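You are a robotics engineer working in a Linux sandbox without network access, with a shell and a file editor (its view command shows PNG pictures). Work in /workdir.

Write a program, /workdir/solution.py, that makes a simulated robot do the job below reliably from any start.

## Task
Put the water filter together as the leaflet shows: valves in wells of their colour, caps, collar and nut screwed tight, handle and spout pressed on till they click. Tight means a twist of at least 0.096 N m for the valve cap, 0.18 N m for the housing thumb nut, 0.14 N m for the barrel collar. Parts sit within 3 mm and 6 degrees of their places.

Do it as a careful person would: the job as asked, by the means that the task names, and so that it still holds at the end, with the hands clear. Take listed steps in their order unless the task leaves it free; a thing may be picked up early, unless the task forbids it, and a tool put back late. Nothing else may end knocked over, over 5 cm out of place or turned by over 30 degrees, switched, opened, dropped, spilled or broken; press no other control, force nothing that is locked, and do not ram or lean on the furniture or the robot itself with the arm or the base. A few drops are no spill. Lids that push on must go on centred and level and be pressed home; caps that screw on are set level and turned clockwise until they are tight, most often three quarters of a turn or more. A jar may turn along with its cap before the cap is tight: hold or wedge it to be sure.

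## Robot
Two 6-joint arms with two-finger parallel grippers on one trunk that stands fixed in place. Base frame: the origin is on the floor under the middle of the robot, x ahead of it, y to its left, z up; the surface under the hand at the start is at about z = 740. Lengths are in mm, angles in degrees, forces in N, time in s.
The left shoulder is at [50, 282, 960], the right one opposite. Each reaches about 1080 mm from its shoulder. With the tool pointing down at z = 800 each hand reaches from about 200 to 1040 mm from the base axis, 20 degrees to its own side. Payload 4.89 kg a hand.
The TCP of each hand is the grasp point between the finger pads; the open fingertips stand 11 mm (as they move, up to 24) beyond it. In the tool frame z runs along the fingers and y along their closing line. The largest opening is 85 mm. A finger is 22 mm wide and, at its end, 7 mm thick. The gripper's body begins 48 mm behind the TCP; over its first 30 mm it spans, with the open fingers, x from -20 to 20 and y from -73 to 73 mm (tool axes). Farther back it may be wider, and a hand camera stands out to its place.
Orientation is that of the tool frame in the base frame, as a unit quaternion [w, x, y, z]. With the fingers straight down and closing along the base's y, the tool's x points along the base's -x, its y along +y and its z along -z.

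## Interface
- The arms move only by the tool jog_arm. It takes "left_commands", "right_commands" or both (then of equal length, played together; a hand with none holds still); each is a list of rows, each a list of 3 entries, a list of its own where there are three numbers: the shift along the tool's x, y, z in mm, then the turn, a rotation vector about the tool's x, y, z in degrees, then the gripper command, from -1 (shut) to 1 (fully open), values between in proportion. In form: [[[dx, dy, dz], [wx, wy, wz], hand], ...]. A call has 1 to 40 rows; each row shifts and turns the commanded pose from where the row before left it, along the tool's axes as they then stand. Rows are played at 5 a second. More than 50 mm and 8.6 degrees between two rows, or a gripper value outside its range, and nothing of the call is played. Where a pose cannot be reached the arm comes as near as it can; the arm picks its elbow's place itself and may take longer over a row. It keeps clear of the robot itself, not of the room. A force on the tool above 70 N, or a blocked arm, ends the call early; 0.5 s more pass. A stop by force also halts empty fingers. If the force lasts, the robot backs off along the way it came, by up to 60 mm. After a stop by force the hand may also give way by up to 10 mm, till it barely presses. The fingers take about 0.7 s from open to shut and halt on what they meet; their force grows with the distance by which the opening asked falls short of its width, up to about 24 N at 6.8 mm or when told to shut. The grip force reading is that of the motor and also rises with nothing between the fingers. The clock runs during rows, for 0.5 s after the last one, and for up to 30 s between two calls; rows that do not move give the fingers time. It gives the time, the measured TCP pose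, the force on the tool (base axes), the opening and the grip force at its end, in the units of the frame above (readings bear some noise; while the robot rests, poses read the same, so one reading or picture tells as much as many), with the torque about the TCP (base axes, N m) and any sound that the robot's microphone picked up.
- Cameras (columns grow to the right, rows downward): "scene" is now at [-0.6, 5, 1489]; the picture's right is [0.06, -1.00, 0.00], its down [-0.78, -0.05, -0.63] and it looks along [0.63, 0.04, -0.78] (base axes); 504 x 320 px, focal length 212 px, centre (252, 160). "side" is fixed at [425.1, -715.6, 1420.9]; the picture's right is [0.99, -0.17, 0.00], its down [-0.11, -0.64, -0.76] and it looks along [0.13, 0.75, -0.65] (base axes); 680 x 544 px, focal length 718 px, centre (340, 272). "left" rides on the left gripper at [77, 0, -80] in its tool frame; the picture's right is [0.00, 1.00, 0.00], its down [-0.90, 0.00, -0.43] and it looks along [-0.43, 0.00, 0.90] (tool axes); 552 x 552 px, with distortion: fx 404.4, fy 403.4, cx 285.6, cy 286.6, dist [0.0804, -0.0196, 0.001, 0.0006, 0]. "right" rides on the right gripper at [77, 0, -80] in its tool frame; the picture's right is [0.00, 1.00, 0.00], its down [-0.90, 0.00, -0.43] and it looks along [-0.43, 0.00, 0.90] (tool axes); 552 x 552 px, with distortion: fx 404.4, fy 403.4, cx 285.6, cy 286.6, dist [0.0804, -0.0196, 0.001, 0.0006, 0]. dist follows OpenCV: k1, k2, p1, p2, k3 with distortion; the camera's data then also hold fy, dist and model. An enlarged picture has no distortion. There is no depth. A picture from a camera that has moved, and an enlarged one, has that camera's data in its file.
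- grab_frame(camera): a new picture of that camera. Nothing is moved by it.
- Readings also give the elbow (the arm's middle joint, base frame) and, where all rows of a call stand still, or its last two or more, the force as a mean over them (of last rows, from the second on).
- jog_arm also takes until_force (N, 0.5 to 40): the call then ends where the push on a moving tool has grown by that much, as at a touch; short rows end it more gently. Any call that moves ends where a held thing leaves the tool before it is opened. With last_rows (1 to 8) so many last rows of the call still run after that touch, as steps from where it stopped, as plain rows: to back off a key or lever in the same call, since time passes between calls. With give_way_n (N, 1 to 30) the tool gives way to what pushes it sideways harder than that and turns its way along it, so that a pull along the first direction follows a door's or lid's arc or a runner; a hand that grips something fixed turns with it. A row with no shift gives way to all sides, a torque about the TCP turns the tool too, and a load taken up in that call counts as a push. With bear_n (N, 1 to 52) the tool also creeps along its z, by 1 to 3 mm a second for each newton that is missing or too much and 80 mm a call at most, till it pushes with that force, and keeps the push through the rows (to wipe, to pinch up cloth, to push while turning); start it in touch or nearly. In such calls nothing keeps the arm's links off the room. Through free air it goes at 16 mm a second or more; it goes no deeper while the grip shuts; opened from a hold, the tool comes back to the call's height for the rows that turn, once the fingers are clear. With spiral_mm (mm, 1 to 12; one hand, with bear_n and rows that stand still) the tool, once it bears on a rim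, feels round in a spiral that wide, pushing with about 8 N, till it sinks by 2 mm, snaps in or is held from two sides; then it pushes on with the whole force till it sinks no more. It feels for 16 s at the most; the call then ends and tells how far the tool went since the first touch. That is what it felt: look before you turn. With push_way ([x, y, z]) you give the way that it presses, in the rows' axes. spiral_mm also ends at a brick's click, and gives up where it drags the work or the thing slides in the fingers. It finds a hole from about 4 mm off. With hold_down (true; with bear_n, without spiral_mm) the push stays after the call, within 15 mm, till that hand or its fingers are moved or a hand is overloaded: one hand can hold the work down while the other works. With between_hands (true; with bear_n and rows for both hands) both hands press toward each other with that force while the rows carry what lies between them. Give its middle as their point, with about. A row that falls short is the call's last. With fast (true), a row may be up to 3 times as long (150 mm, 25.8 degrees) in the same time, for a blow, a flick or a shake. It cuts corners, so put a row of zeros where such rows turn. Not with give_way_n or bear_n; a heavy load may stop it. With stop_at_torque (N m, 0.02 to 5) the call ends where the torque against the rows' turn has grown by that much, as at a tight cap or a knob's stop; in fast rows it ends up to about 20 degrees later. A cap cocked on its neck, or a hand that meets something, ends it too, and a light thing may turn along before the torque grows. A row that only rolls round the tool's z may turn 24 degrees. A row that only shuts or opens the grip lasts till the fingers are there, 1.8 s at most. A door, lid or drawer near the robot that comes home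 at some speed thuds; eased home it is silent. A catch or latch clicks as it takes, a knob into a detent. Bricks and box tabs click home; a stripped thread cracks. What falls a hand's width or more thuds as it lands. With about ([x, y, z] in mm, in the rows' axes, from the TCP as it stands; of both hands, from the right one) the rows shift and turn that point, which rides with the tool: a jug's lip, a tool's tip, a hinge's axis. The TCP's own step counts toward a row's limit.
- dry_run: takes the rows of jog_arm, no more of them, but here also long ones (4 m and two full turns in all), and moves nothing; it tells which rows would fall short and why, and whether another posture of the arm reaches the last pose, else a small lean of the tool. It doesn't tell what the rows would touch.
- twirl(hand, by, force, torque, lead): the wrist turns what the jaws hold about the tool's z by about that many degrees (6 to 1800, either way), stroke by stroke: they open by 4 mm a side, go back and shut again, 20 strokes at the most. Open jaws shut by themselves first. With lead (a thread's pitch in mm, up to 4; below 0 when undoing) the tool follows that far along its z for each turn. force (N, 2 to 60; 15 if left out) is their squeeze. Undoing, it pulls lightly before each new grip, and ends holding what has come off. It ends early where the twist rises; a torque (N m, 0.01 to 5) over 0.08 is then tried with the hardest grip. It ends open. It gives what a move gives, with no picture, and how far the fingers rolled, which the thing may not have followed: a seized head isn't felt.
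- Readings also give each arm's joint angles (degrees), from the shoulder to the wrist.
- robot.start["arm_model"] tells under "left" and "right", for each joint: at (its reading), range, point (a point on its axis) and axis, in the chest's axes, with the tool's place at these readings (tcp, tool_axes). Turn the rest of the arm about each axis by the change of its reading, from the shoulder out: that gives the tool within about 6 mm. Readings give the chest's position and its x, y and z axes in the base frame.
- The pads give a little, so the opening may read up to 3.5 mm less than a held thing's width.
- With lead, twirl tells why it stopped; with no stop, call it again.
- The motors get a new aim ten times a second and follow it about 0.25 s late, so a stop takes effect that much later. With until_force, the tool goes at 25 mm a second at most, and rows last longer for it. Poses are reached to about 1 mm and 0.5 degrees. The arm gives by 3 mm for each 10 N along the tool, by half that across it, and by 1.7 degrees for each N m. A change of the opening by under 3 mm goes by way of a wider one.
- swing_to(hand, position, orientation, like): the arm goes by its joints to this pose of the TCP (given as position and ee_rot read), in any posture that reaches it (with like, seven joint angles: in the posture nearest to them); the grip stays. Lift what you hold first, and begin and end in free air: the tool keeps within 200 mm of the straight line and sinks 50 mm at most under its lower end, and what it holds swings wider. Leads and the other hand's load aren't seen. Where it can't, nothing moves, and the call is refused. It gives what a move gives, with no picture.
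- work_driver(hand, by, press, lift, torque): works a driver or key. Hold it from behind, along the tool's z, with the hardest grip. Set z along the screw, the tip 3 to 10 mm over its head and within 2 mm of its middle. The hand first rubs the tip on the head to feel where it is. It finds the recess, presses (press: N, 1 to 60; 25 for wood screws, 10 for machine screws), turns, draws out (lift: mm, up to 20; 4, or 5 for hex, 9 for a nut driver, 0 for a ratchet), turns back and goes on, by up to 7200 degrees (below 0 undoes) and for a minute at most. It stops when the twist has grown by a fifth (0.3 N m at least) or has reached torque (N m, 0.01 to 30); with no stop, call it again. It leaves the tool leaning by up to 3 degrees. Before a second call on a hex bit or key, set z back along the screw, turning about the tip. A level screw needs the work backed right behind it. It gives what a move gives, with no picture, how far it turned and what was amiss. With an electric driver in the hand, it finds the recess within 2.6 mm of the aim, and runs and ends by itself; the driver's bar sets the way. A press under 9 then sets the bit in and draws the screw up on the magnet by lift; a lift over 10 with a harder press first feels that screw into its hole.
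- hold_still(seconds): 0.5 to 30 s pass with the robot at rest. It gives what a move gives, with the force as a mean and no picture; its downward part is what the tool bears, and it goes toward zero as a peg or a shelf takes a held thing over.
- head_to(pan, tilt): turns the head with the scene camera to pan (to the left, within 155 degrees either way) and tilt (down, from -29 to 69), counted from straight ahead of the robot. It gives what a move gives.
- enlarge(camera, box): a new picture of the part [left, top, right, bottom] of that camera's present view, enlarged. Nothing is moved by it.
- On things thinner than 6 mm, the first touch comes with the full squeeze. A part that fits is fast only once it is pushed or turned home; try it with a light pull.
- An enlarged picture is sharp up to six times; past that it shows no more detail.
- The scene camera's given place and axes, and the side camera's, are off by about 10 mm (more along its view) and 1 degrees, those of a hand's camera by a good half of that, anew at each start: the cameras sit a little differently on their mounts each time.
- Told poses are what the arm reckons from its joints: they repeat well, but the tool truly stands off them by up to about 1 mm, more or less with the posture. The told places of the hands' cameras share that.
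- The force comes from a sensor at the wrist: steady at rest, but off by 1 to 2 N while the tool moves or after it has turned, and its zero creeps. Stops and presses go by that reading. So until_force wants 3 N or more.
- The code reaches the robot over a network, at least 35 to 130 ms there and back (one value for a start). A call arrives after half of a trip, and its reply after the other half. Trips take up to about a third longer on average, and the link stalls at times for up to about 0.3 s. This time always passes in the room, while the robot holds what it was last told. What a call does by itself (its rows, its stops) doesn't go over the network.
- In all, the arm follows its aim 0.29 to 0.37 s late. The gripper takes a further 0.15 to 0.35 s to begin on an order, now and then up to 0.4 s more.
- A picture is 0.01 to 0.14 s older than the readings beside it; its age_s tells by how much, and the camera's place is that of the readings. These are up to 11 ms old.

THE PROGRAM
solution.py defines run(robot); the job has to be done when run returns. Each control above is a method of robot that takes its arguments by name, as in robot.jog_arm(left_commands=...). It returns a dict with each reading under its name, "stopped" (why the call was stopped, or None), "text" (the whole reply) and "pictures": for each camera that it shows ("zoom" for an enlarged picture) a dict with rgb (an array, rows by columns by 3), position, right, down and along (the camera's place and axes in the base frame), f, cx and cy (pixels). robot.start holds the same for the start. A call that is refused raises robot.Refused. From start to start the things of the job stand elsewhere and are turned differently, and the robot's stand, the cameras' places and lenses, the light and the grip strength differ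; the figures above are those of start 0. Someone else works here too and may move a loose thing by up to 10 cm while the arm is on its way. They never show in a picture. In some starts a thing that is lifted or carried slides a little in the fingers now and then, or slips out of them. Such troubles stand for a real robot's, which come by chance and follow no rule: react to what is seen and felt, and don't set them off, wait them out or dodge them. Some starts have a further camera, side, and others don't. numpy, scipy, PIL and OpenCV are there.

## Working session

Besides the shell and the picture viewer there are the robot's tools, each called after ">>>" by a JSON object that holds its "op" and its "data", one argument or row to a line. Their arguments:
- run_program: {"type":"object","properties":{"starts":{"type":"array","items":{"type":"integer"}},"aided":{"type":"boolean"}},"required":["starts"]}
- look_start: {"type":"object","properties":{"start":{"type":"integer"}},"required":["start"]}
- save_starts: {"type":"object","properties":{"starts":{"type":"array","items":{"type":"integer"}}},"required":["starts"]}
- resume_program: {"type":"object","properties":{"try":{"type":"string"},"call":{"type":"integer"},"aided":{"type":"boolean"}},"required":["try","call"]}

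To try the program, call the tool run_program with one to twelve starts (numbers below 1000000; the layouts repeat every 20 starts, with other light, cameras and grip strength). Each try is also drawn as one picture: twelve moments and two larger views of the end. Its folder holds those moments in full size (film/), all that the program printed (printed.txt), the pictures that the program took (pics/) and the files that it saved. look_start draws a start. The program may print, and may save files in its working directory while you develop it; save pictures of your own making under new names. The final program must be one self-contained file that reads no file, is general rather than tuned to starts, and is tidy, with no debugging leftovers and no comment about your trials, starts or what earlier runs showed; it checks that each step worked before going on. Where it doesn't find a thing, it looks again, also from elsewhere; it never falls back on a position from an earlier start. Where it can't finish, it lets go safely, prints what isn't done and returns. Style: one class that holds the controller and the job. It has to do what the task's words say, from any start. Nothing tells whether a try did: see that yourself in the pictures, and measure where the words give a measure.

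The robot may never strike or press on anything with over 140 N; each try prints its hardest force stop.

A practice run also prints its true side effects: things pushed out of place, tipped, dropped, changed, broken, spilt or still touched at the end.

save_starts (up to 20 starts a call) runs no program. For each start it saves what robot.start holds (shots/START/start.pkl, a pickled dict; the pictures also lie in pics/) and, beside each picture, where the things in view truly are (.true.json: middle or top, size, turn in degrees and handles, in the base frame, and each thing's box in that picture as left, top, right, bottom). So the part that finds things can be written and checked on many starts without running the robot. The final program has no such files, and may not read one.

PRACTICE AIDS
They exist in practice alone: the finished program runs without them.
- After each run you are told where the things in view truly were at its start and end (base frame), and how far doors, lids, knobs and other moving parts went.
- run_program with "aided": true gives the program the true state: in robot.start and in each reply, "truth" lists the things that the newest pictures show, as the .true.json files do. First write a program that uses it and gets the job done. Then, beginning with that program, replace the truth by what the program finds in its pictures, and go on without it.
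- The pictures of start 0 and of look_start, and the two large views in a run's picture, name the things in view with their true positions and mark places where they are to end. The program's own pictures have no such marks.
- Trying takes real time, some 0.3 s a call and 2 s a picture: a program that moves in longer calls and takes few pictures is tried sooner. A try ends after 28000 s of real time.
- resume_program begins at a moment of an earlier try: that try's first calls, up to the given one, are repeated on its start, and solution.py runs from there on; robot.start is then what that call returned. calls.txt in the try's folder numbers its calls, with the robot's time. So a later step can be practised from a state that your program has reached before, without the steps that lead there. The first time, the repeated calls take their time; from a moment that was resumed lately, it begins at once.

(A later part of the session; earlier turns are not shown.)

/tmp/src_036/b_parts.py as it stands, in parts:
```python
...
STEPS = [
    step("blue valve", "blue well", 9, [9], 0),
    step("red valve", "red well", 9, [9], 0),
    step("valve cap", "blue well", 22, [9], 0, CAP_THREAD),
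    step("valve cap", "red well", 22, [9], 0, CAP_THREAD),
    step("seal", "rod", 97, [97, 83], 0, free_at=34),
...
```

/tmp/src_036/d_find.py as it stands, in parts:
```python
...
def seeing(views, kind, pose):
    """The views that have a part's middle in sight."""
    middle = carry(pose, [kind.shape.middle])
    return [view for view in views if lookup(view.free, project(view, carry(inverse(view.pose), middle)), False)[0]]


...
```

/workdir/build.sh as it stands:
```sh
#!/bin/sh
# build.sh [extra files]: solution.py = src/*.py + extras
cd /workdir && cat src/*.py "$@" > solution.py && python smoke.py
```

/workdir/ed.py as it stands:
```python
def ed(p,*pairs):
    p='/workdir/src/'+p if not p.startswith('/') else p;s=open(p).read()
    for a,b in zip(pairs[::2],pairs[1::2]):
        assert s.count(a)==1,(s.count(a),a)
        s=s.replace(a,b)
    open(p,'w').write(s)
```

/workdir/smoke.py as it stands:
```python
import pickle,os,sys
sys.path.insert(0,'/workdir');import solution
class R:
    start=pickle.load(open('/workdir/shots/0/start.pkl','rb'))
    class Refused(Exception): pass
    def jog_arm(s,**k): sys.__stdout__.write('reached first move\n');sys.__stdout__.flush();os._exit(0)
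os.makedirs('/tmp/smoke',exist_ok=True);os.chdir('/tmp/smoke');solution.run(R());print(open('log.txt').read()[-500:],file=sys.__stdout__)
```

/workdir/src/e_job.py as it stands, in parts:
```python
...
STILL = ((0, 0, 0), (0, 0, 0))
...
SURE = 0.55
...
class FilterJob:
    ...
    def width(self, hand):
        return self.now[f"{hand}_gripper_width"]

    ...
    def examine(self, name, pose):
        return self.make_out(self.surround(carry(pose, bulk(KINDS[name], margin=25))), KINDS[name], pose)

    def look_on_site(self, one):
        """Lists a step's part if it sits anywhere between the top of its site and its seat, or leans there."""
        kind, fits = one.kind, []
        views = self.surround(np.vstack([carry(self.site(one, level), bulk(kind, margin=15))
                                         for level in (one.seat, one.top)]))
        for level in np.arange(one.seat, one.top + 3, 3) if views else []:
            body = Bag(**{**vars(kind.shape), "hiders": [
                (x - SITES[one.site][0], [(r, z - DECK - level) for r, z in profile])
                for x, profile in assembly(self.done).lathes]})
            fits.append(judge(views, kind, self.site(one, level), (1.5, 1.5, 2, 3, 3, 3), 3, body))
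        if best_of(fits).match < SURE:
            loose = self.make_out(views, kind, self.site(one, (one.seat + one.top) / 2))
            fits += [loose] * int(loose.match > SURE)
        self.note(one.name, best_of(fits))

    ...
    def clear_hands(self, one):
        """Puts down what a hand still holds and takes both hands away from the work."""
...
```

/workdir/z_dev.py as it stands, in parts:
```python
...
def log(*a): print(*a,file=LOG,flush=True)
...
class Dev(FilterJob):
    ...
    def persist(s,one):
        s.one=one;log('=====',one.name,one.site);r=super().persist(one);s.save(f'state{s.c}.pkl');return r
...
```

View /workdir/v/m.png

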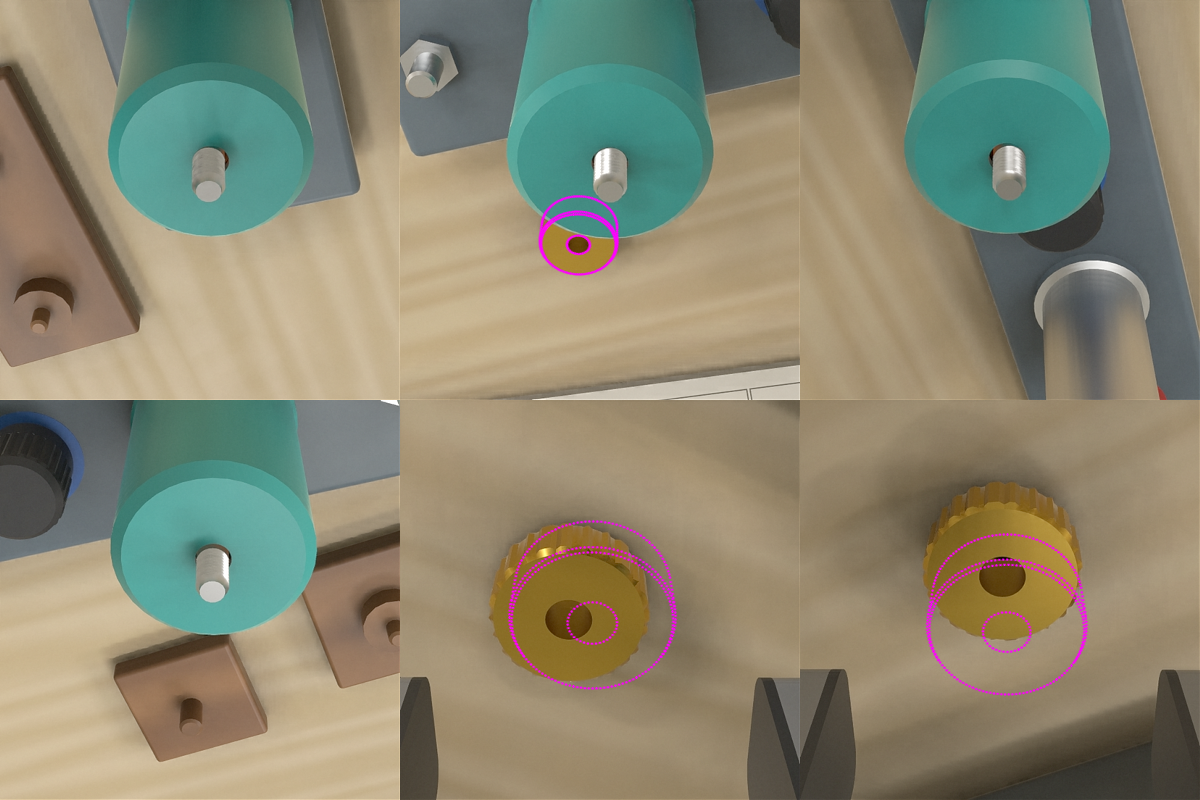

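```bash
cd /workdir && python - <<'E'
from ed import ed
ed('e_job.py',
'''            fits += [loose] * int(loose.match > SURE)
''','''            if loose.match > SURE:
                fits.append(loose if len(seeing(views, kind, loose.pose)) > 2 else self.examine(one.name, loose.pose))
''')
E
awk 'length>120' src/*.py; ./build.sh; cat z_exp.py; echo ------; cat z_exp2.py; cat story.sh
```

```text
reached first move
ALL=[8,9,13,2,12,4,10,11,0,5,6]
ORDER={n:[ALL[(5*n+i)%11] for i in range(5)] for n in range(20)}
SEED=1
class Exp(Dev):
    drop=False;mode=''
    def tr(s,name,tag='TRUTH'):
        log(tag,[(t['centre'],t['yaw'],t['tilt']) for t in s.now.get('truth',[]) if t['name']==name])
    def look_on_site(s,one): super().look_on_site(one);s.tr(one.name)
    def sweep(s,shift):
        vs=super().sweep(shift);log('TRUTH sweep',{(*t['centre'],t['yaw'],t['tilt']) for T in s.truths[-8:] for t in T if t['name']==s.one.name});return vs
    def see(s,h,points=None):
        v=FilterJob.see(s,h,points);s.keep(v,h,_who());s.truths.append(s.now.get('truth',[]));return v
    def examine(s,name,pose):
        r=super().examine(name,pose);s.tr(name)
        return r
    def jog(s,hand,rows,**k):
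        if s.drop and s.held[hand]:
            s.drop=False;i=max(0,int(s.rng.uniform(.05,1.0)*len(rows))-1);w=s.width(hand)+10;log('DROP row',i,'of',len(rows))
            rows=[(*r[:2],w if i<=n<i+4 else 0) for n,r in enumerate(rows+[STILL]*6)]
        return super().jog(hand,rows,**k)
    def offer(s,hand,one):
        if s.mode=='N': s.mode='';s.drop=True
        return super().offer(hand,one)
    def install(s,one):
        try:
            hand=s.fetch(one)
            if s.on_site(one,s.pose(hand)@s.held[hand].pose): s.move(hand,raised(s.pose(hand),one.top+10-s.level(hand)),stride=5)
            s.offer(hand,one);s.tr(one.name,'TRUTH HELD');s.set_aside(hand)
        except Mishap as e: log('MISHAP',e);raise
    def work(s):
        out=_sys.stdout;_sys.stdout=open('prints.txt','w');n=start_id(s.robot);s.rng=np.random.default_rng(n+100*SEED);s.truths=[];res=[]
        for one in [STEPS[i] for i in ORDER[n]]:
            s.mode='N';ok=s.persist(one);res.append(one.name+(' ok' if ok else ' FAILED'));log('RESULT',res[-1])
            if not ok:
                s.clear_hands(one)
                if one.name in s.missing(): STEPS[:]=[x for x in STEPS if x is not one]
        s.clear_hands(one);out.write(str(res)+'\n');out.flush()
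JOB=Exp
SHIFTS=SHIFTS[:4]
------
CHAINS=[[0,2],[4,5,6,7,8,9],[13],[10,11,12],[1,3]]
class Exp2(Exp):
    install=Dev.install;lo=.7
    def jog(s,hand,rows,**k):
        if s.drop and s.held[hand]:
            s.drop=False;i=max(0,int(s.rng.uniform(s.lo,1.0)*len(rows))-1);w=s.width(hand)+10;log('DROP row',i,'of',len(rows))
            rows=[(*r[:2],w if i<=n<i+4 else 0) for n,r in enumerate(rows[:i+3]+[STILL]*6)]
        return Dev.jog(s,hand,rows,**k)
    def sink(s,hand,goal,force,gates):
        if s.mode=='C' or s.mode=='M' and goal<s.one.gates[0]: s.mode='';s.drop=True;s.lo=.2
        return super().sink(hand,goal,force,gates)
    def work(s):
        out=_sys.stdout;_sys.stdout=open('prints.txt','w');n=start_id(s.robot);s.rng=np.random.default_rng(n+100*SEED);s.truths=[];res=[]
        chains=[[STEPS[i] for i in CHAINS[(n+c)%5]] for c in range(5)];STEPS[:]=sum(chains,[])
        for c,chain in enumerate(chains):
            for i,one in enumerate(chain):
                s.mode=m=str(s.rng.choice(MODES));s.lo=.6;log('MODE',m);ok=s.persist(one);log('RESULT',one.name,m,ok)
                if ok: s.done.append(one);continue
                res.append(one.name+' '+m);s.clear_hands(one)
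                rest=chain[i+(one.name in s.missing()):]
                STEPS[:]=[x for x in STEPS if not any(x is y for y in chain[i:])]+rest;break
        s.clear_hands(one);out.write('failed '+str(res)+'\n');out.flush()
MODES=['N','N','C','M']
JOB=Exp2
#!/bin/sh
for r in "$@"; do echo "#### $r"; grep -E "=====|MISHAP|DROP|plan |examine|TRUTH|middle|on site|cpu|leant|Error|RESULT" runs/$r/log.txt | sed 's/^stock.*missing/missing/' | cut -c1-150; done
```

```bash
cd /workdir && cat > z_exp3.py <<'E'
class Exp3(Exp):
    install=Dev.install
    def jog(s,hand,rows,**k):
        if s.drop and s.held[hand]:
            s.drop=False;i=max(0,int(s.rng.uniform(.15,1.0)*len(rows))-1);w=s.width(hand)+10;log('DROP row',i,'of',len(rows))
            rows=[(*r[:2],w if i<=n<i+4 else 0) for n,r in enumerate(rows[:i+4]+[STILL]*6)]
        return Dev.jog(s,hand,rows,**k)
    def work(s):
        out=_sys.stdout;_sys.stdout=open('prints.txt','w');s.rng=np.random.default_rng(int(sum(s.now['left_position'])*10));s.truths=[];res=[]
        drops=s.rng.choice(14,4,replace=False)
        for i,one in enumerate(STEPS):
            s.mode='N' if i in drops else '';s.sounds.clear();ok=s.persist(one)
            if i in drops or not ok: res.append(one.name+(' ok' if ok else ' FAILED'));log('RESULT',res[-1])
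            if not ok: break
            s.done.append(one)
        s.clear_hands(one);out.write(str(res)+'\n');out.flush()
JOB=Exp3
SHIFTS=(0, 0, 45, -45, 90, 20, -70)
E
./build.sh z_dev.py z_exp.py z_exp3.py
```

```text
reached first move
```

>>> {"op": "run_program", "data": {
  "starts": [300,301,302,303,304,305,307,309,311,314,316,319],
  "aided": true
}}

```text
start 300: the program ran to its end; ended at 1684 s after 928 calls; force stops 0; side effects: pump knob on the floor; picture: runs/038_start300/film.png
truly, at the start (base frame, mm): filter base middle [616.0, -50.0, 801.0], turned -89.0 degrees; red valve middle [523.0, 103.0, 751.0], turned -133.0 degrees; blue valve middle [749.0, -7.0, 751.0], turned -108.0 degrees; seal middle [507.0, -141.0, 760.0], turned -123.0 degrees; seal middle [469.0, -200.0, 760.0], turned -123.0 degrees; carbon core middle [743.0, -52.0, 775.0], turned 64.0 degrees; ceramic element middle [713.0, -148.0, 775.0], turned -143.0 degrees; filter housing middle [466.0, -294.0, 782.0], turned -79.0 degrees; piston middle [701.0, 170.0, 806.0], turned -65.0 degrees; valve cap middle [457.0, 319.0, 753.0], turned -60.0 degrees; valve cap middle [518.0, 15.0, 753.0], turned 80.0 degrees; housing thumb nut middle [602.0, -247.0, 747.0], turned -63.0 degrees; barrel collar middle [569.0, 232.0, 748.0], turned -54.0 degrees; pump handle middle [426.0, 93.0, 756.0], turned -54.0 degrees; spout middle [636.0, -321.0, 771.0], turned -77.0 degrees; piston stand middle [701.0, 170.0, 752.0], turned -65.0 degrees
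truly, at the end (base frame, mm): filter base middle [616.0, -50.0, 801.0], turned -89.0 degrees; red valve middle [613.0, 63.0, 777.0], turned -162.0 degrees; blue valve middle [616.0, -56.0, 777.0], turned -57.0 degrees; seal middle [617.0, -120.0, 768.0], turned 178.0 degrees; seal middle [617.0, -120.0, 843.0], turned 105.0 degrees; carbon core middle [617.0, -120.0, 806.0], turned -5.0 degrees; ceramic element middle [617.0, -120.0, 806.0], turned 124.0 degrees; filter housing middle [617.0, -120.0, 808.0], turned 163.0 degrees; piston middle [615.0, 3.0, 822.0], turned -104.0 degrees; valve cap middle [614.0, 63.0, 780.0], turned -109.0 degrees; valve cap middle [616.0, -57.0, 780.0], turned 179.0 degrees; housing thumb nut middle [617.0, -121.0, 857.0], turned 39.0 degrees; barrel collar middle [615.0, 3.0, 840.0], turned -85.0 degrees; pump handle middle [738.0, 500.0, 16.0], turned -78.0 degrees; spout middle [636.0, -321.0, 771.0], turned -77.0 degrees
['ceramic element ok', 'filter housing ok', 'barrel collar ok', 'pump handle FAILED']

start 301: the program ran to its end; ended at 1636 s after 874 calls; force stops 0; side effects: none; picture: runs/038_start301/film.png
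truly, at the start (base frame, mm): filter base middle [514.0, -76.0, 801.0], turned 81.0 degrees; red valve middle [646.0, 231.0, 751.0], turned 40.0 degrees; blue valve middle [424.0, -47.0, 751.0], turned -117.0 degrees; seal middle [368.0, -149.0, 760.0], turned -74.0 degrees; seal middle [388.0, -217.0, 760.0], turned -74.0 degrees; carbon core middle [322.0, -295.0, 775.0], turned 98.0 degrees; ceramic element middle [433.0, -298.0, 775.0], turned -92.0 degrees; filter housing middle [611.0, -312.0, 782.0], turned 149.0 degrees; piston middle [577.0, 242.0, 806.0], turned -107.0 degrees; valve cap middle [390.0, 233.0, 753.0], turned 167.0 degrees; valve cap middle [383.0, 299.0, 753.0], turned 67.0 degrees; housing thumb nut middle [376.0, -318.0, 747.0], turned 4.0 degrees; barrel collar middle [536.0, 379.0, 748.0], turned 119.0 degrees; pump handle middle [377.0, 108.0, 756.0], turned 38.0 degrees; spout middle [523.0, 160.0, 771.0], turned 31.0 degrees; piston stand middle [577.0, 242.0, 752.0], turned -107.0 degrees
truly, at the end (base frame, mm): filter base middle [513.0, -75.0, 801.0], turned 81.0 degrees; red valve middle [496.0, -187.0, 777.0], turned -10.0 degrees; blue valve middle [514.0, -68.0, 777.0], turned -146.0 degrees; seal middle [525.0, -6.0, 843.0], turned -86.0 degrees; seal middle [524.0, -5.0, 768.0], turned 21.0 degrees; carbon core middle [525.0, -5.0, 806.0], turned -10.0 degrees; ceramic element middle [525.0, -5.0, 806.0], turned -10.0 degrees; filter housing middle [525.0, -5.0, 808.0], turned 157.0 degrees; piston middle [505.0, -128.0, 822.0], turned -66.0 degrees; valve cap middle [515.0, -68.0, 780.0], turned 148.0 degrees; valve cap middle [496.0, -187.0, 780.0], turned 124.0 degrees; housing thumb nut middle [524.0, -5.0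, 857.0], turned -40.0 degrees; barrel collar middle [505.0, -128.0, 840.0], turned 150.0 degrees; pump handle middle [505.0, -128.0, 881.0], turned 29.0 degrees; spout middle [536.0, 71.0, 801.0], turned 81.0 degrees
['valve cap ok', 'seal ok', 'carbon core ok', 'ceramic element ok']

start 302: the program ran to its end; ended at 984 s after 436 calls; force stops 0; side effects: pump element on the floor; picture: runs/038_start302/film.png
truly, at the start (base frame, mm): filter base middle [604.0, -5.0, 801.0], turned -92.0 degrees; red valve middle [395.0, 415.0, 751.0], turned 118.0 degrees; blue valve middle [434.0, 261.0, 751.0], turned -3.0 degrees; seal middle [397.0, -51.0, 760.0], turned -70.0 degrees; seal middle [421.0, -117.0, 760.0], turned -70.0 degrees; carbon core middle [515.0, -259.0, 775.0], turned -14.0 degrees; ceramic element middle [508.0, -170.0, 775.0], turned -157.0 degrees; filter housing middle [380.0, -347.0, 782.0], turned -158.0 degrees; piston middle [702.0, 172.0, 806.0], turned -76.0 degrees; valve cap middle [490.0, 203.0, 753.0], turned 0.0 degrees; valve cap middle [596.0, 184.0, 753.0], turned 3.0 degrees; housing thumb nut middle [427.0, -207.0, 747.0], turned -172.0 degrees; barrel collar middle [415.0, 319.0, 748.0], turned 162.0 degrees; pump handle middle [639.0, 261.0, 756.0], turned 128.0 degrees; spout middle [417.0, -271.0, 771.0], turned 41.0 degrees; piston stand middle [702.0, 172.0, 752.0], turned -76.0 degrees
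truly, at the end (base frame, mm): filter base middle [603.0, -5.0, 801.0], turned -92.0 degrees; red valve middle [606.0, 108.0, 777.0], turned 47.0 degrees; blue valve middle [603.0, -12.0, 777.0], turned 176.0 degrees; seal middle [601.0, -76.0, 768.0], turned -84.0 degrees; seal middle [421.0, -117.0, 760.0], turned -70.0 degrees; carbon core middle [602.0, -76.0, 806.0], turned 34.0 degrees; ceramic element middle [297.0, -890.0, 21.0], turned -153.0 degrees; filter housing middle [380.0, -347.0, 782.0], turned -158.0 degrees; piston middle [702.0, 172.0, 806.0], turned -76.0 degrees; valve cap middle [603.0, -12.0, 780.0], turned 139.0 degrees; valve cap middle [607.0, 108.0, 780.0], turned 12.0 degrees; housing thumb nut middle [427.0, -207.0, 747.0], turned -172.0 degrees; barrel collar middle [415.0, 319.0, 748.0], turned 162.0 degrees; pump handle middle [639.0, 261.0, 756.0], turned 128.0 degrees; spout middle [417.0, -271.0, 771.0], turned 41.0 degrees
['ceramic element FAILED']

start 303: the program ran to its end; ended at 2012 s after 1051 calls; force stops 0; side effects: none; picture: runs/038_start303/film.png
truly, at the start (base frame, mm): filter base middle [646.0, -6.0, 801.0], turned 76.0 degrees; red valve middle [825.0, -47.0, 751.0], turned 91.0 degrees; blue valve middle [650.0, 179.0, 751.0], turned 78.0 degrees; seal middle [522.0, -89.0, 760.0], turned -90.0 degrees; seal middle [522.0, -159.0, 760.0], turned -90.0 degrees; carbon core middle [476.0, -234.0, 775.0], turned 107.0 degrees; ceramic element middle [615.0, -347.0, 775.0], turned -77.0 degrees; filter housing middle [797.0, -291.0, 782.0], turned 26.0 degrees; piston middle [783.0, 205.0, 806.0], turned -78.0 degrees; valve cap middle [680.0, 327.0, 753.0], turned 75.0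 degrees; valve cap middle [875.0, 338.0, 753.0], turned 156.0 degrees; housing thumb nut middle [764.0, -125.0, 747.0], turned 26.0 degrees; barrel collar middle [503.0, 80.0, 748.0], turned 78.0 degrees; pump handle middle [499.0, 316.0, 756.0], turned -34.0 degrees; spout middle [512.0, 201.0, 771.0], turned 170.0 degrees; seal rest middle [522.0, -124.0, 753.0], turned -90.0 degrees
truly, at the end (base frame, mm): filter base middle [645.0, -6.0, 801.0], turned 76.0 degrees; red valve middle [617.0, -115.0, 777.0], turned 0.0 degrees; blue valve middle [647.0, 1.0, 777.0], turned 7.0 degrees; seal middle [663.0, 63.0, 768.0], turned 5.0 degrees; seal middle [663.0, 63.0, 843.0], turned -46.0 degrees; carbon core middle [663.0, 63.0, 806.0], turned 133.0 degrees; ceramic element middle [662.0, 63.0, 806.0], turned -52.0 degrees; filter housing middle [663.0, 63.0, 808.0], turned 35.0 degrees; piston middle [631.0, -57.0, 822.0], turned 178.0 degrees; valve cap middle [647.0, 1.0, 780.0], turned 11.0 degrees; valve cap middle [617.0, -115.0, 780.0], turned -78.0 degrees; housing thumb nut middle [663.0, 63.0, 857.0], turned -40.0 degrees; barrel collar middle [632.0, -57.0, 840.0], turned 81.0 degrees; pump handle middle [631.0, -57.0, 881.0], turned 1.0 degrees; spout middle [682.0, 137.0, 801.0], turned 76.0 degrees
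['blue valve ok', 'red valve ok', 'piston ok', 'barrel collar ok']

start 304: the program ran to its end; ended at 1323 s after 621 calls; force stops 0; side effects: none; picture: runs/038_start304/film.png
truly, at the start (base frame, mm): filter base middle [590.0, 94.0, 801.0], turned -83.0 degrees; red valve middle [325.0, 111.0, 751.0], turned 133.0 degrees; blue valve middle [431.0, 73.0, 751.0], turned 38.0 degrees; seal middle [384.0, -37.0, 760.0], turned -94.0 degrees; seal middle [379.0, -107.0, 760.0], turned -94.0 degrees; carbon core middle [560.0, -123.0, 775.0], turned -115.0 degrees; ceramic element middle [632.0, -154.0, 775.0], turned -144.0 degrees; filter housing middle [460.0, -140.0, 782.0], turned -90.0 degrees; piston middle [607.0, 348.0, 806.0], turned -126.0 degrees; valve cap middle [385.0, 259.0, 753.0], turned -139.0 degrees; valve cap middle [324.0, 172.0, 753.0], turned 40.0 degrees; housing thumb nut middle [497.0, 93.0, 747.0], turned 70.0 degrees; barrel collar middle [402.0, 418.0, 748.0], turned 92.0 degrees; pump handle middle [504.0, 474.0, 756.0], turned 30.0 degrees; spout middle [387.0, -234.0, 771.0], turned 49.0 degrees; piston stand middle [607.0, 348.0, 752.0], turned -126.0 degrees
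truly, at the end (base frame, mm): filter base middle [590.0, 95.0, 801.0], turned -83.0 degrees; red valve middle [576.0, 207.0, 777.0], turned 109.0 degrees; blue valve middle [591.0, 88.0, 777.0], turned -155.0 degrees; seal middle [598.0, 24.0, 768.0], turned -96.0 degrees; seal middle [598.0, 24.0, 843.0], turned -145.0 degrees; carbon core middle [598.0, 25.0, 806.0], turned 180.0 degrees; ceramic element middle [598.0, 25.0, 806.0], turned 77.0 degrees; filter housing middle [598.0, 24.0, 808.0], turned -95.0 degrees; piston middle [607.0, 348.0, 806.0], turned -126.0 degrees; valve cap middle [577.0, 207.0, 780.0], turned 178.0 degrees; valve cap middle [591.0, 88.0, 780.0], turned -164.0 degrees; housing thumb nut middle [598.0, 24.0, 857.0], turned 154.0 degrees; barrel collar middle [402.0, 418.0, 748.0], turned 92.0 degrees; pump handle middle [504.0, 474.0, 756.0], turned 30.0 degrees; spout middle [387.0, -234.0, 771.0], turned 49.0 degrees; piston stand middle [607.0, 348.0, 752.0], turned -126.0 degrees
['seal ok', 'ceramic element ok', 'housing thumb nut FAILED']

start 305: the program ran to its end; ended at 1748 s after 895 calls; force stops 0; side effects: none; picture: runs/038_start305/film.png
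truly, at the start (base frame, mm): filter base middle [444.0, 46.0, 801.0], turned -87.0 degrees; red valve middle [357.0, -200.0, 751.0], turned 3.0 degrees; blue valve middle [244.0, -2.0, 751.0], turned 39.0 degrees; seal middle [319.0, -28.0, 760.0], turned -90.0 degrees; seal middle [319.0, -98.0, 760.0], turned -90.0 degrees; carbon core middle [597.0, 66.0, 775.0], turned -124.0 degrees; ceramic element middle [568.0, -265.0, 775.0], turned -2.0 degrees; filter housing middle [543.0, 149.0, 782.0], turned 145.0 degrees; piston middle [524.0, 323.0, 806.0], turned -60.0 degrees; valve cap middle [606.0, 249.0, 753.0], turned -124.0 degrees; valve cap middle [272.0, 164.0, 753.0], turned 107.0 degrees; housing thumb nut middle [348.0, 189.0, 747.0], turned -72.0 degrees; barrel collar middle [423.0, 489.0, 748.0], turned -106.0 degrees; pump handle middle [313.0, 266.0, 756.0], turned 156.0 degrees; spout middle [413.0, 272.0, 771.0], turned 151.0 degrees; piston stand middle [524.0, 324.0, 752.0], turned -60.0 degrees
truly, at the end (base frame, mm): filter base middle [444.0, 46.0, 801.0], turned -87.0 degrees; red valve middle [438.0, 160.0, 777.0], turned 5.0 degrees; blue valve middle [443.0, 39.0, 777.0], turned 92.0 degrees; seal middle [447.0, -25.0, 768.0], turned 174.0 degrees; seal middle [447.0, -25.0, 843.0], turned 156.0 degrees; carbon core middle [446.0, -25.0, 806.0], turned -79.0 degrees; filter housing middle [447.0, -25.0, 808.0], turned 83.0 degrees; piston middle [442.0, 100.0, 822.0], turned 158.0 degrees; valve cap middle [439.0, 159.0, 780.0], turned -146.0 degrees; valve cap middle [444.0, 39.0, 780.0], turned -171.0 degrees; housing thumb nut middle [447.0, -25.0, 857.0], turned 162.0 degrees; barrel collar middle [441.0, 99.0, 840.0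], turned 177.0 degrees; pump handle middle [442.0, 100.0, 881.0], turned 108.0 degrees; spout middle [450.0, -101.0, 801.0], turned -88.0 degrees; piston stand middle [524.0, 324.0, 752.0], turned -60.0 degrees
['valve cap ok', 'carbon core ok', 'ceramic element ok', 'piston ok']

start 307: the program ran to its end; ended at 1547 s after 911 calls; force stops 0; side effects: none; picture: runs/038_start307/film.png
truly, at the start (base frame, mm): filter base middle [431.0, 71.0, 801.0], turned -91.0 degrees; red valve middle [257.0, 105.0, 751.0], turned 161.0 degrees; blue valve middle [467.0, 352.0, 751.0], turned -151.0 degrees; seal middle [329.0, -46.0, 760.0], turned -84.0 degrees; seal middle [336.0, -115.0, 760.0], turned -84.0 degrees; carbon core middle [503.0, 195.0, 775.0], turned -23.0 degrees; ceramic element middle [498.0, -166.0, 775.0], turned 161.0 degrees; filter housing middle [578.0, -2.0, 782.0], turned 13.0 degrees; piston middle [504.0, 275.0, 806.0], turned -96.0 degrees; valve cap middle [364.0, 382.0, 753.0], turned -10.0 degrees; valve cap middle [408.0, 269.0, 753.0], turned -110.0 degrees; housing thumb nut middle [250.0, -182.0, 747.0], turned -68.0 degrees; barrel collar middle [315.0, 296.0, 748.0], turned -81.0 degrees; pump handle middle [605.0, 310.0, 756.0], turned 98.0 degrees; spout middle [328.0, 139.0, 771.0], turned 110.0 degrees; leaflet middle [728.0, 2.0, 873.0], turned -89.0 degrees
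truly, at the end (base frame, mm): filter base middle [431.0, 70.0, 801.0], turned -91.0 degrees; red valve middle [434.0, 183.0, 777.0], turned 150.0 degrees; blue valve middle [431.0, 63.0, 777.0], turned -3.0 degrees; seal middle [429.0, 0.0, 768.0], turned 12.0 degrees; seal middle [429.0, -1.0, 843.0], turned -98.0 degrees; carbon core middle [429.0, -1.0, 806.0], turned 64.0 degrees; ceramic element middle [430.0, -1.0, 806.0], turned -130.0 degrees; filter housing middle [429.0, 0.0, 808.0], turned 54.0 degrees; piston middle [433.0, 124.0, 822.0], turned -50.0 degrees; valve cap middle [431.0, 63.0, 780.0], turned 65.0 degrees; valve cap middle [434.0, 183.0, 780.0], turned -141.0 degrees; housing thumb nut middle [429.0, 0.0, 857.0], turned -143.0 degrees; barrel collar middle [432.0, 123.0, 840.0], turned -123.0 degrees; pump handle middle [433.0, 124.0, 881.0], turned 147.0 degrees; spout middle [427.0, -77.0, 801.0], turned -91.0 degrees; piston stand middle [504.0, 275.0, 752.0], turned -96.0 degrees
['valve cap ok', 'ceramic element ok', 'filter housing ok', 'barrel collar ok']

start 309: the program ran to its end; ended at 1606 s after 895 calls; force stops 0; side effects: none; picture: runs/038_start309/film.png
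truly, at the start (base frame, mm): filter base middle [514.0, -44.0, 801.0], turned -92.0 degrees; red valve middle [415.0, 92.0, 751.0], turned -47.0 degrees; blue valve middle [633.0, -251.0, 751.0], turned -159.0 degrees; seal middle [356.0, -160.0, 760.0], turned -67.0 degrees; seal middle [383.0, -224.0, 760.0], turned -67.0 degrees; carbon core middle [438.0, -90.0, 775.0], turned -26.0 degrees; ceramic element middle [629.0, -175.0, 775.0], turned -157.0 degrees; filter housing middle [653.0, 5.0, 782.0], turned 163.0 degrees; piston middle [448.0, 224.0, 806.0], turned -92.0 degrees; valve cap middle [363.0, 47.0, 753.0], turned 17.0 degrees; valve cap middle [432.0, 142.0, 753.0], turned 105.0 degrees; housing thumb nut middle [478.0, -298.0, 747.0], turned 165.0 degrees; barrel collar middle [364.0, 298.0, 748.0], turned 176.0 degrees; pump handle middle [619.0, -83.0, 756.0], turned -169.0 degrees; spout middle [353.0, 118.0, 771.0], turned 180.0 degrees; piston stand middle [448.0, 224.0, 752.0], turned -92.0 degrees
truly, at the end (base frame, mm): filter base middle [513.0, -45.0, 801.0], turned -92.0 degrees; red valve middle [518.0, 68.0, 777.0], turned -39.0 degrees; blue valve middle [513.0, -52.0, 777.0], turned 70.0 degrees; seal middle [510.0, -117.0, 843.0], turned -77.0 degrees; seal middle [510.0, -117.0, 768.0], turned 9.0 degrees; carbon core middle [510.0, -116.0, 806.0], turned -9.0 degrees; ceramic element middle [510.0, -117.0, 806.0], turned -139.0 degrees; filter housing middle [510.0, -117.0, 808.0], turned -148.0 degrees; piston middle [515.0, 8.0, 822.0], turned -35.0 degrees; valve cap middle [513.0, -52.0, 780.0], turned 69.0 degrees; valve cap middle [518.0, 67.0, 780.0], turned 59.0 degrees; housing thumb nut middle [510.0, -116.0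, 857.0], turned 119.0 degrees; barrel collar middle [515.0, 8.0, 840.0], turned -136.0 degrees; pump handle middle [515.0, 8.0, 881.0], turned 66.0 degrees; spout middle [506.0, -193.0, 801.0], turned -93.0 degrees; piston stand middle [448.0, 224.0, 752.0], turned -92.0 degrees
['blue valve ok', 'valve cap ok', 'filter housing ok', 'pump handle ok']

start 311: the program ran to its end; ended at 1146 s after 525 calls; force stops 0; side effects: none; picture: runs/038_start311/film.png
truly, at the start (base frame, mm): filter base middle [702.0, 62.0, 801.0], turned 120.0 degrees; red valve middle [740.0, 397.0, 751.0], turned 154.0 degrees; blue valve middle [691.0, -126.0, 751.0], turned -162.0 degrees; seal middle [525.0, -79.0, 760.0], turned -109.0 degrees; seal middle [502.0, -145.0, 760.0], turned -109.0 degrees; carbon core middle [777.0, -264.0, 775.0], turned 0.0 degrees; ceramic element middle [675.0, -323.0, 775.0], turned 7.0 degrees; filter housing middle [651.0, -204.0, 782.0], turned 18.0 degrees; piston middle [656.0, 290.0, 806.0], turned -81.0 degrees; valve cap middle [535.0, 139.0, 753.0], turned 97.0 degrees; valve cap middle [501.0, 208.0, 753.0], turned 60.0 degrees; housing thumb nut middle [728.0, -220.0, 747.0], turned -26.0 degrees; barrel collar middle [743.0, 285.0, 748.0], turned -6.0 degrees; pump handle middle [460.0, 143.0, 756.0], turned 29.0 degrees; spout middle [560.0, 351.0, 771.0], turned 57.0 degrees; piston stand middle [656.0, 290.0, 752.0], turned -81.0 degrees
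truly, at the end (base frame, mm): filter base middle [701.0, 62.0, 801.0], turned 120.0 degrees; blue valve middle [698.0, 68.0, 777.0], turned 148.0 degrees; seal middle [666.0, 123.0, 768.0], turned -50.0 degrees; seal middle [666.0, 123.0, 843.0], turned -90.0 degrees; carbon core middle [666.0, 123.0, 806.0], turned -20.0 degrees; ceramic element middle [666.0, 123.0, 806.0], turned -13.0 degrees; filter housing middle [666.0, 124.0, 808.0], turned -11.0 degrees; piston middle [656.0, 290.0, 806.0], turned -81.0 degrees; valve cap middle [698.0, 68.0, 780.0], turned 154.0 degrees; valve cap middle [757.0, -36.0, 780.0], turned 180.0 degrees; housing thumb nut middle [678.0, 109.0, 857.0], turned -61.0 degrees; barrel collar middle [743.0, 285.0, 748.0], turned -6.0 degrees; pump handle middle [460.0, 143.0, 756.0], turned 29.0 degrees; spout middle [560.0, 351.0, 771.0], turned 57.0 degrees
['valve cap ok', 'housing thumb nut FAILED']

start 314: the program ran to its end; ended at 1600 s after 749 calls; force stops 0; side effects: none; picture: runs/038_start314/film.png
truly, at the start (base frame, mm): filter base middle [521.0, -88.0, 801.0], turned 115.0 degrees; red valve middle [434.0, 218.0, 751.0], turned 87.0 degrees; blue valve middle [354.0, 151.0, 751.0], turned 55.0 degrees; seal middle [375.0, -184.0, 760.0], turned -95.0 degrees; seal middle [369.0, -254.0, 760.0], turned -95.0 degrees; carbon core middle [311.0, -92.0, 775.0], turned 168.0 degrees; ceramic element middle [549.0, -321.0, 775.0], turned 175.0 degrees; filter housing middle [462.0, -355.0, 782.0], turned -69.0 degrees; piston middle [561.0, 150.0, 806.0], turned -113.0 degrees; valve cap middle [511.0, 350.0, 753.0], turned -25.0 degrees; valve cap middle [677.0, 116.0, 753.0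], turned -118.0 degrees; housing thumb nut middle [390.0, -366.0, 747.0], turned 11.0 degrees; barrel collar middle [627.0, 249.0, 748.0], turned 24.0 degrees; pump handle middle [466.0, 131.0, 756.0], turned 71.0 degrees; spout middle [306.0, 181.0, 771.0], turned -74.0 degrees; seal rest middle [372.0, -219.0, 753.0], turned -95.0 degrees
truly, at the end (base frame, mm): filter base middle [521.0, -89.0, 801.0], turned 114.0 degrees; red valve middle [567.0, -192.0, 777.0], turned 59.0 degrees; blue valve middle [518.0, -83.0, 777.0], turned 39.0 degrees; seal middle [491.0, -24.0, 843.0], turned 73.0 degrees; seal middle [492.0, -24.0, 768.0], turned -131.0 degrees; carbon core middle [491.0, -24.0, 806.0], turned 50.0 degrees; ceramic element middle [491.0, -25.0, 806.0], turned 150.0 degrees; filter housing middle [491.0, -24.0, 808.0], turned -85.0 degrees; piston middle [561.0, 150.0, 806.0], turned -113.0 degrees; valve cap middle [518.0, -83.0, 780.0], turned -61.0 degrees; valve cap middle [568.0, -192.0, 780.0], turned 46.0 degrees; housing thumb nut middle [489.0, -69.0, 773.0], turned -17.0 degrees; barrel collar middle [627.0, 249.0, 748.0], turned 24.0 degrees; pump handle middle [466.0, 131.0, 756.0], turned 71.0 degrees; spout middle [306.0, 181.0, 771.0], turned -74.0 degrees; seal rest middle [372.0, -219.0, 753.0], turned -95.0 degrees
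['red valve ok', 'seal ok', 'carbon core ok', 'housing thumb nut FAILED']

start 316: the program ran to its end; ended at 1875 s after 1028 calls; force stops 0; side effects: none; picture: runs/038_start316/film.png
truly, at the start (base frame, mm): filter base middle [509.0, 89.0, 801.0], turned -91.0 degrees; red valve middle [355.0, 399.0, 751.0], turned 67.0 degrees; blue valve middle [300.0, -107.0, 751.0], turned -37.0 degrees; seal middle [393.0, 14.0, 760.0], turned -74.0 degrees; seal middle [412.0, -54.0, 760.0], turned -74.0 degrees; carbon core middle [583.0, -67.0, 775.0], turned 142.0 degrees; ceramic element middle [374.0, -171.0, 775.0], turned 15.0 degrees; filter housing middle [265.0, -47.0, 782.0], turned -107.0 degrees; piston middle [621.0, 359.0, 806.0], turned -73.0 degrees; valve cap middle [488.0, 440.0, 753.0], turned 99.0 degrees; valve cap middle [412.0, 301.0, 753.0], turned 48.0 degrees; housing thumb nut middle [303.0, 66.0, 747.0], turned 1.0 degrees; barrel collar middle [413.0, 506.0, 748.0], turned -76.0 degrees; pump handle middle [351.0, 286.0, 756.0], turned -90.0 degrees; spout middle [541.0, 302.0, 771.0], turned 14.0 degrees; piston stand middle [621.0, 359.0, 752.0], turned -73.0 degrees
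truly, at the end (base frame, mm): filter base middle [509.0, 88.0, 801.0], turned -92.0 degrees; red valve middle [512.0, 201.0, 777.0], turned -4.0 degrees; blue valve middle [509.0, 82.0, 777.0], turned 140.0 degrees; seal middle [507.0, 17.0, 768.0], turned 13.0 degrees; seal middle [507.0, 17.0, 843.0], turned -29.0 degrees; carbon core middle [508.0, 18.0, 806.0], turned 172.0 degrees; ceramic element middle [508.0, 17.0, 806.0], turned 48.0 degrees; filter housing middle [507.0, 17.0, 808.0], turned -5.0 degrees; piston middle [511.0, 141.0, 822.0], turned -98.0 degrees; valve cap middle [509.0, 81.0, 780.0], turned -153.0 degrees; valve cap middle [512.0, 201.0, 780.0], turned -4.0 degrees; housing thumb nut middle [507.0, 17.0, 857.0], turned 2.0 degrees; barrel collar middle [510.0, 141.0, 840.0], turned -68.0 degrees; pump handle middle [511.0, 141.0, 881.0], turned -42.0 degrees; spout middle [505.0, -59.0, 801.0], turned -91.0 degrees; piston stand middle [621.0, 359.0, 752.0], turned -73.0 degrees
['red valve ok', 'ceramic element ok', 'filter housing ok', 'piston ok']

start 319: the program ran to its end; ended at 1649 s after 906 calls; force stops 0; side effects: none; picture: runs/038_start319/film.png
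truly, at the start (base frame, mm): filter base middle [560.0, -37.0, 801.0], turned 79.0 degrees; red valve middle [261.0, 308.0, 751.0], turned -59.0 degrees; blue valve middle [313.0, -80.0, 751.0], turned 20.0 degrees; seal middle [404.0, -140.0, 760.0], turned -95.0 degrees; seal middle [397.0, -210.0, 760.0], turned -95.0 degrees; carbon core middle [512.0, -349.0, 775.0], turned -107.0 degrees; ceramic element middle [441.0, -419.0, 775.0], turned 85.0 degrees; filter housing middle [428.0, 31.0, 782.0], turned 90.0 degrees; piston middle [566.0, 172.0, 806.0], turned -99.0 degrees; valve cap middle [509.0, 309.0, 753.0], turned -64.0 degrees; valve cap middle [369.0, 354.0, 753.0], turned 67.0 degrees; housing thumb nut middle [257.0, -240.0, 747.0], turned -151.0 degrees; barrel collar middle [427.0, 224.0, 748.0], turned -152.0 degrees; pump handle middle [338.0, 96.0, 756.0], turned 166.0 degrees; spout middle [279.0, 198.0, 771.0], turned -11.0 degrees; piston stand middle [566.0, 172.0, 752.0], turned -99.0 degrees
truly, at the end (base frame, mm): filter base middle [560.0, -37.0, 801.0], turned 79.0 degrees; red valve middle [539.0, -148.0, 777.0], turned 12.0 degrees; blue valve middle [561.0, -30.0, 777.0], turned -79.0 degrees; seal middle [573.0, 32.0, 843.0], turned 177.0 degrees; seal middle [574.0, 33.0, 768.0], turned -66.0 degrees; carbon core middle [574.0, 33.0, 806.0], turned -58.0 degrees; ceramic element middle [574.0, 32.0, 806.0], turned 126.0 degrees; filter housing middle [574.0, 32.0, 808.0], turned 126.0 degrees; piston middle [550.0, -89.0, 822.0], turned -50.0 degrees; valve cap middle [561.0, -30.0, 780.0], turned -125.0 degrees; valve cap middle [539.0, -148.0, 780.0], turned 175.0 degrees; housing thumb nut middle [574.0, 33.0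, 857.0], turned -172.0 degrees; barrel collar middle [550.0, -89.0, 840.0], turned -103.0 degrees; pump handle middle [550.0, -89.0, 881.0], turned 155.0 degrees; spout middle [588.0, 108.0, 801.0], turned 79.0 degrees
['seal ok', 'seal ok', 'housing thumb nut ok', 'spout ok']
```

```bash
cd /workdir; ./build.sh; for s in 304 311 314; do echo "### $s"; sed -n '/===== housing thumb/,$p' runs/038_start$s/log.txt | grep -E "MISHAP|DROP|plan |examine|TRUTH|on site|hold |Error|RESULT|fit " | cut -c1-200; done
```

```text
reached first move
### 304
plan left housing thumb nut [497.   92.8 740. ] tilt 0 aim -144 head -0 cost 6.7 open 46 lean 0 w 30
DROP row 9 of 12
MISHAP the housing thumb nut slipped out of the fingers
TRUTH sweep {(420.0, 57.0, 747.0, 120.0, 180)}
on site? no
TRUTH [([420.0, 57.0, 747.0], 120.0, 180)]
examine housing thumb nut [420.3  54.8 754.7] tilt 173 aim 104 head -180
examined True [420.4  56.7 735.9] tilt 0 aim -2 head -0 m 0.56
TRUTH [([420.0, 57.0, 747.0], 120.0, 180)]
plan left housing thumb nut [420.5  56.7 735.9] tilt 0 aim -2 head -0 cost 7.5 open 46 lean 0 w 30
  hold [0.   0.27 0.22] [-0.  0.  0.]
  fit offer [ 0.2   0.28  0.   -0.    0.   -0.  ] m 0.79 sh 0.66
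MISHAP the fingers lost the housing thumb nut while turning it
TRUTH sweep {(598.0, 24.0, 857.0, 154.0, 180)}
on site? no
TRUTH [([598.0, 24.0, 857.0], 154.0, 180)]
MISHAP no housing thumb nut was found within reach
TRUTH sweep {(598.0, 24.0, 857.0, 154.0, 180)}
on site? no
TRUTH [([598.0, 24.0, 857.0], 154.0, 180)]
MISHAP no housing thumb nut was found within reach
TRUTH sweep {(598.0, 24.0, 857.0, 154.0, 180)}
on site? no
TRUTH [([598.0, 24.0, 857.0], 154.0, 180)]
MISHAP no housing thumb nut was found within reach
TRUTH sweep {(598.0, 24.0, 857.0, 154.0, 180)}
on site? no
TRUTH [([598.0, 24.0, 857.0], 154.0, 180)]
MISHAP no housing thumb nut was found within reach
TRUTH sweep {(598.0, 24.0, 857.0, 154.0, 180)}
on site? no
TRUTH [([598.0, 24.0, 857.0], 154.0, 180)]
MISHAP no housing thumb nut was found within reach
RESULT housing thumb nut FAILED
### 311
plan right housing thumb nut [ 727.6 -220.   740. ] tilt 0 aim -55 head -0 cost 8.1 open 46 lean 0 w 30
DROP row 17 of 19
MISHAP the housing thumb nut slipped out of the fingers
TRUTH sweep {(678.0, 109.0, 857.0, -61.0, 0)}
on site? no
TRUTH [([678.0, 109.0, 857.0], -61.0, 0)]
MISHAP no housing thumb nut was found within reach
TRUTH sweep {(678.0, 109.0, 857.0, -61.0, 0)}
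on site? no
TRUTH [([678.0, 109.0, 857.0], -61.0, 0)]
examine housing thumb nut [711.9  93.3 755. ] tilt 91 aim -115 head 72
examined False [696.5 130.9 803.5] tilt 87 aim 30 head 29 m 0.36
TRUTH [([678.0, 109.0, 857.0], -61.0, 0)]
MISHAP no housing thumb nut was found within reach
TRUTH sweep {(678.0, 109.0, 857.0, -61.0, 0)}
on site? no
TRUTH [([678.0, 109.0, 857.0], -61.0, 0)]
MISHAP no housing thumb nut was found within reach
TRUTH sweep {(678.0, 109.0, 857.0, -61.0, 0)}
on site? no
TRUTH [([678.0, 109.0, 857.0], -61.0, 0)]
examine housing thumb nut [713.2  91.6 779.2] tilt 92 aim 11 head -170
examined False [688.3  61.5 763.6] tilt 113 aim -118 head 65 m 0.17
TRUTH [([678.0, 109.0, 857.0], -61.0, 0)]
MISHAP no housing thumb nut was found within reach
TRUTH sweep {(678.0, 109.0, 857.0, -61.0, 0)}
on site? no
TRUTH [([678.0, 109.0, 857.0], -61.0, 0)]
MISHAP no housing thumb nut was found within reach
TRUTH sweep {(678.0, 109.0, 857.0, -61.0, 0)}
on site? no
TRUTH [([678.0, 109.0, 857.0], -61.0, 0)]
examine housing thumb nut [709.8 133.7 770.4] tilt 92 aim 11 head -171
examined False [735.9 131.7 731.5] tilt 91 aim -150 head -31 m 0.12
TRUTH [([678.0, 109.0, 857.0], -61.0, 0)]
MISHAP no housing thumb nut was found within reach
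RESULT housing thumb nut FAILED
### 314
plan right housing thumb nut [ 389.7 -366.8  740. ] tilt 0 aim -33 head -0 cost 5.9 open 46 lean 0 w 30
DROP row 16 of 20
MISHAP the housing thumb nut slipped out of the fingers
TRUTH sweep {(488.0, -68.0, 773.0, -17.0, 0)}
on site? no
TRUTH [([488.0, -68.0, 773.0], -17.0, 0)]
examine housing thumb nut [487.5 -67.9 783.2] tilt 179 aim -15 head 180
examined True [488.4 -67.6 765.9] tilt 0 aim 34 head -0 m 0.71
TRUTH [([488.0, -68.0, 773.0], -17.0, 0)]
plan right housing thumb nut [488.4 -67.6 766. ] tilt 0 aim 34 head -0 cost 50.5 open 45 lean 30 w 29.0
MISHAP the right hand did not get to its place (stopped in row 9 (right hand): the force on the tool changed by as much as was asked; the commanded pose now lies on the row's line, as far along as the
TRUTH sweep {(488.0, -68.0, 773.0, -17.0, 0)}
on site? no
TRUTH [([488.0, -68.0, 773.0], -17.0, 0)]
examine housing thumb nut [488.8 -67.9 765.8] tilt 3 aim -131 head -0
examined True [488.5 -68.1 765.6] tilt 0 aim -60 head -0 m 0.70
TRUTH [([488.0, -68.0, 773.0], -17.0, 0)]
plan right housing thumb nut [488.5 -68.1 766. ] tilt 0 aim -60 head -0 cost 49.7 open 45 lean 30 w 29.0
MISHAP the right hand did not get to its place (stopped in row 8 (right hand): the force on the tool changed by as much as was asked; the commanded pose now lies on the row's line, as far along as the
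TRUTH sweep {(489.0, -68.0, 773.0, -17.0, 0)}
examine housing thumb nut [498.5 -72.1 756.5] tilt 90 aim 64 head -115
examined True [488.6 -69.1 766. ] tilt 1 aim 103 head 0 m 0.68
TRUTH [([489.0, -68.0, 773.0], -17.0, 0)]
on site? [488.6 -69.  766. ] tilt 0 aim 103 head 0
TRUTH [([489.0, -68.0, 773.0], -17.0, 0)]
plan right housing thumb nut [488.6 -69.  766. ] tilt 0 aim 103 head 0 cost 62.2 open 45 lean 20 w 29.0
MISHAP the right hand did not get to its place (stopped in row 10 (right hand): the force on the tool changed by as much as was asked; the commanded pose now lies on the row's line, as far along as th
TRUTH sweep {(489.0, -69.0, 773.0, -17.0, 0)}
examine housing thumb nut [497.9 -72.4 756.9] tilt 90 aim 64 head -116
examined True [488.8 -68.8 765.2] tilt 1 aim -125 head -0 m 0.69
TRUTH [([489.0, -69.0, 773.0], -17.0, 0)]
on site? [488.7 -68.9 766. ] tilt 0 aim -125 head -0
TRUTH [([489.0, -69.0, 773.0], -17.0, 0)]
plan right housing thumb nut [488.7 -68.9 766. ] tilt 0 aim -125 head -0 cost 51.0 open 37 lean 20 w 29.0
MISHAP the right hand did not get to its place (stopped in row 9 (right hand): the force on the tool changed by as much as was asked; the commanded pose now lies on the row's line, as far along as the
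TRUTH sweep {(489.0, -69.0, 773.0, -17.0, 0)}
on site? no
TRUTH [([489.0, -69.0, 773.0], -17.0, 0)]
examine housing thumb nut [488.1 -69.5 783.4] tilt 176 aim 40 head 180
examined True [488.6 -69.1 765.8] tilt 1 aim -155 head -0 m 0.71
TRUTH [([489.0, -69.0, 773.0], -17.0, 0)]
plan right housing thumb nut [488.6 -69.1 766. ] tilt 0 aim -155 head -0 cost 52.6 open 45 lean 10 w 29.0
MISHAP the right hand did not get to its place (stopped in row 7 (right hand): the force on the tool changed by as much as was asked; the commanded pose now lies on the row's line, as far along as the
TRUTH sweep {(489.0, -69.0, 773.0, -17.0, 0)}
on site? no
TRUTH [([489.0, -69.0, 773.0], -17.0, 0)]
examine housing thumb nut [488.6 -69.1 765.3] tilt 0 aim 143 head 0
examined True [488.6 -69.1 765.7] tilt 0 aim -39 head -0 m 0.70
TRUTH [([489.0, -69.0, 773.0], -17.0, 0)]
plan right housing thumb nut [488.6 -69.1 766. ] tilt 0 aim -39 head -0 cost 53.4 open 37 lean 30 w 29.0
MISHAP the right hand did not get to its place (stopped in row 9 (right hand): the force on the tool changed by as much as was asked; the commanded pose now lies on the row's line, as far along as the
RESULT housing thumb nut FAILED
```

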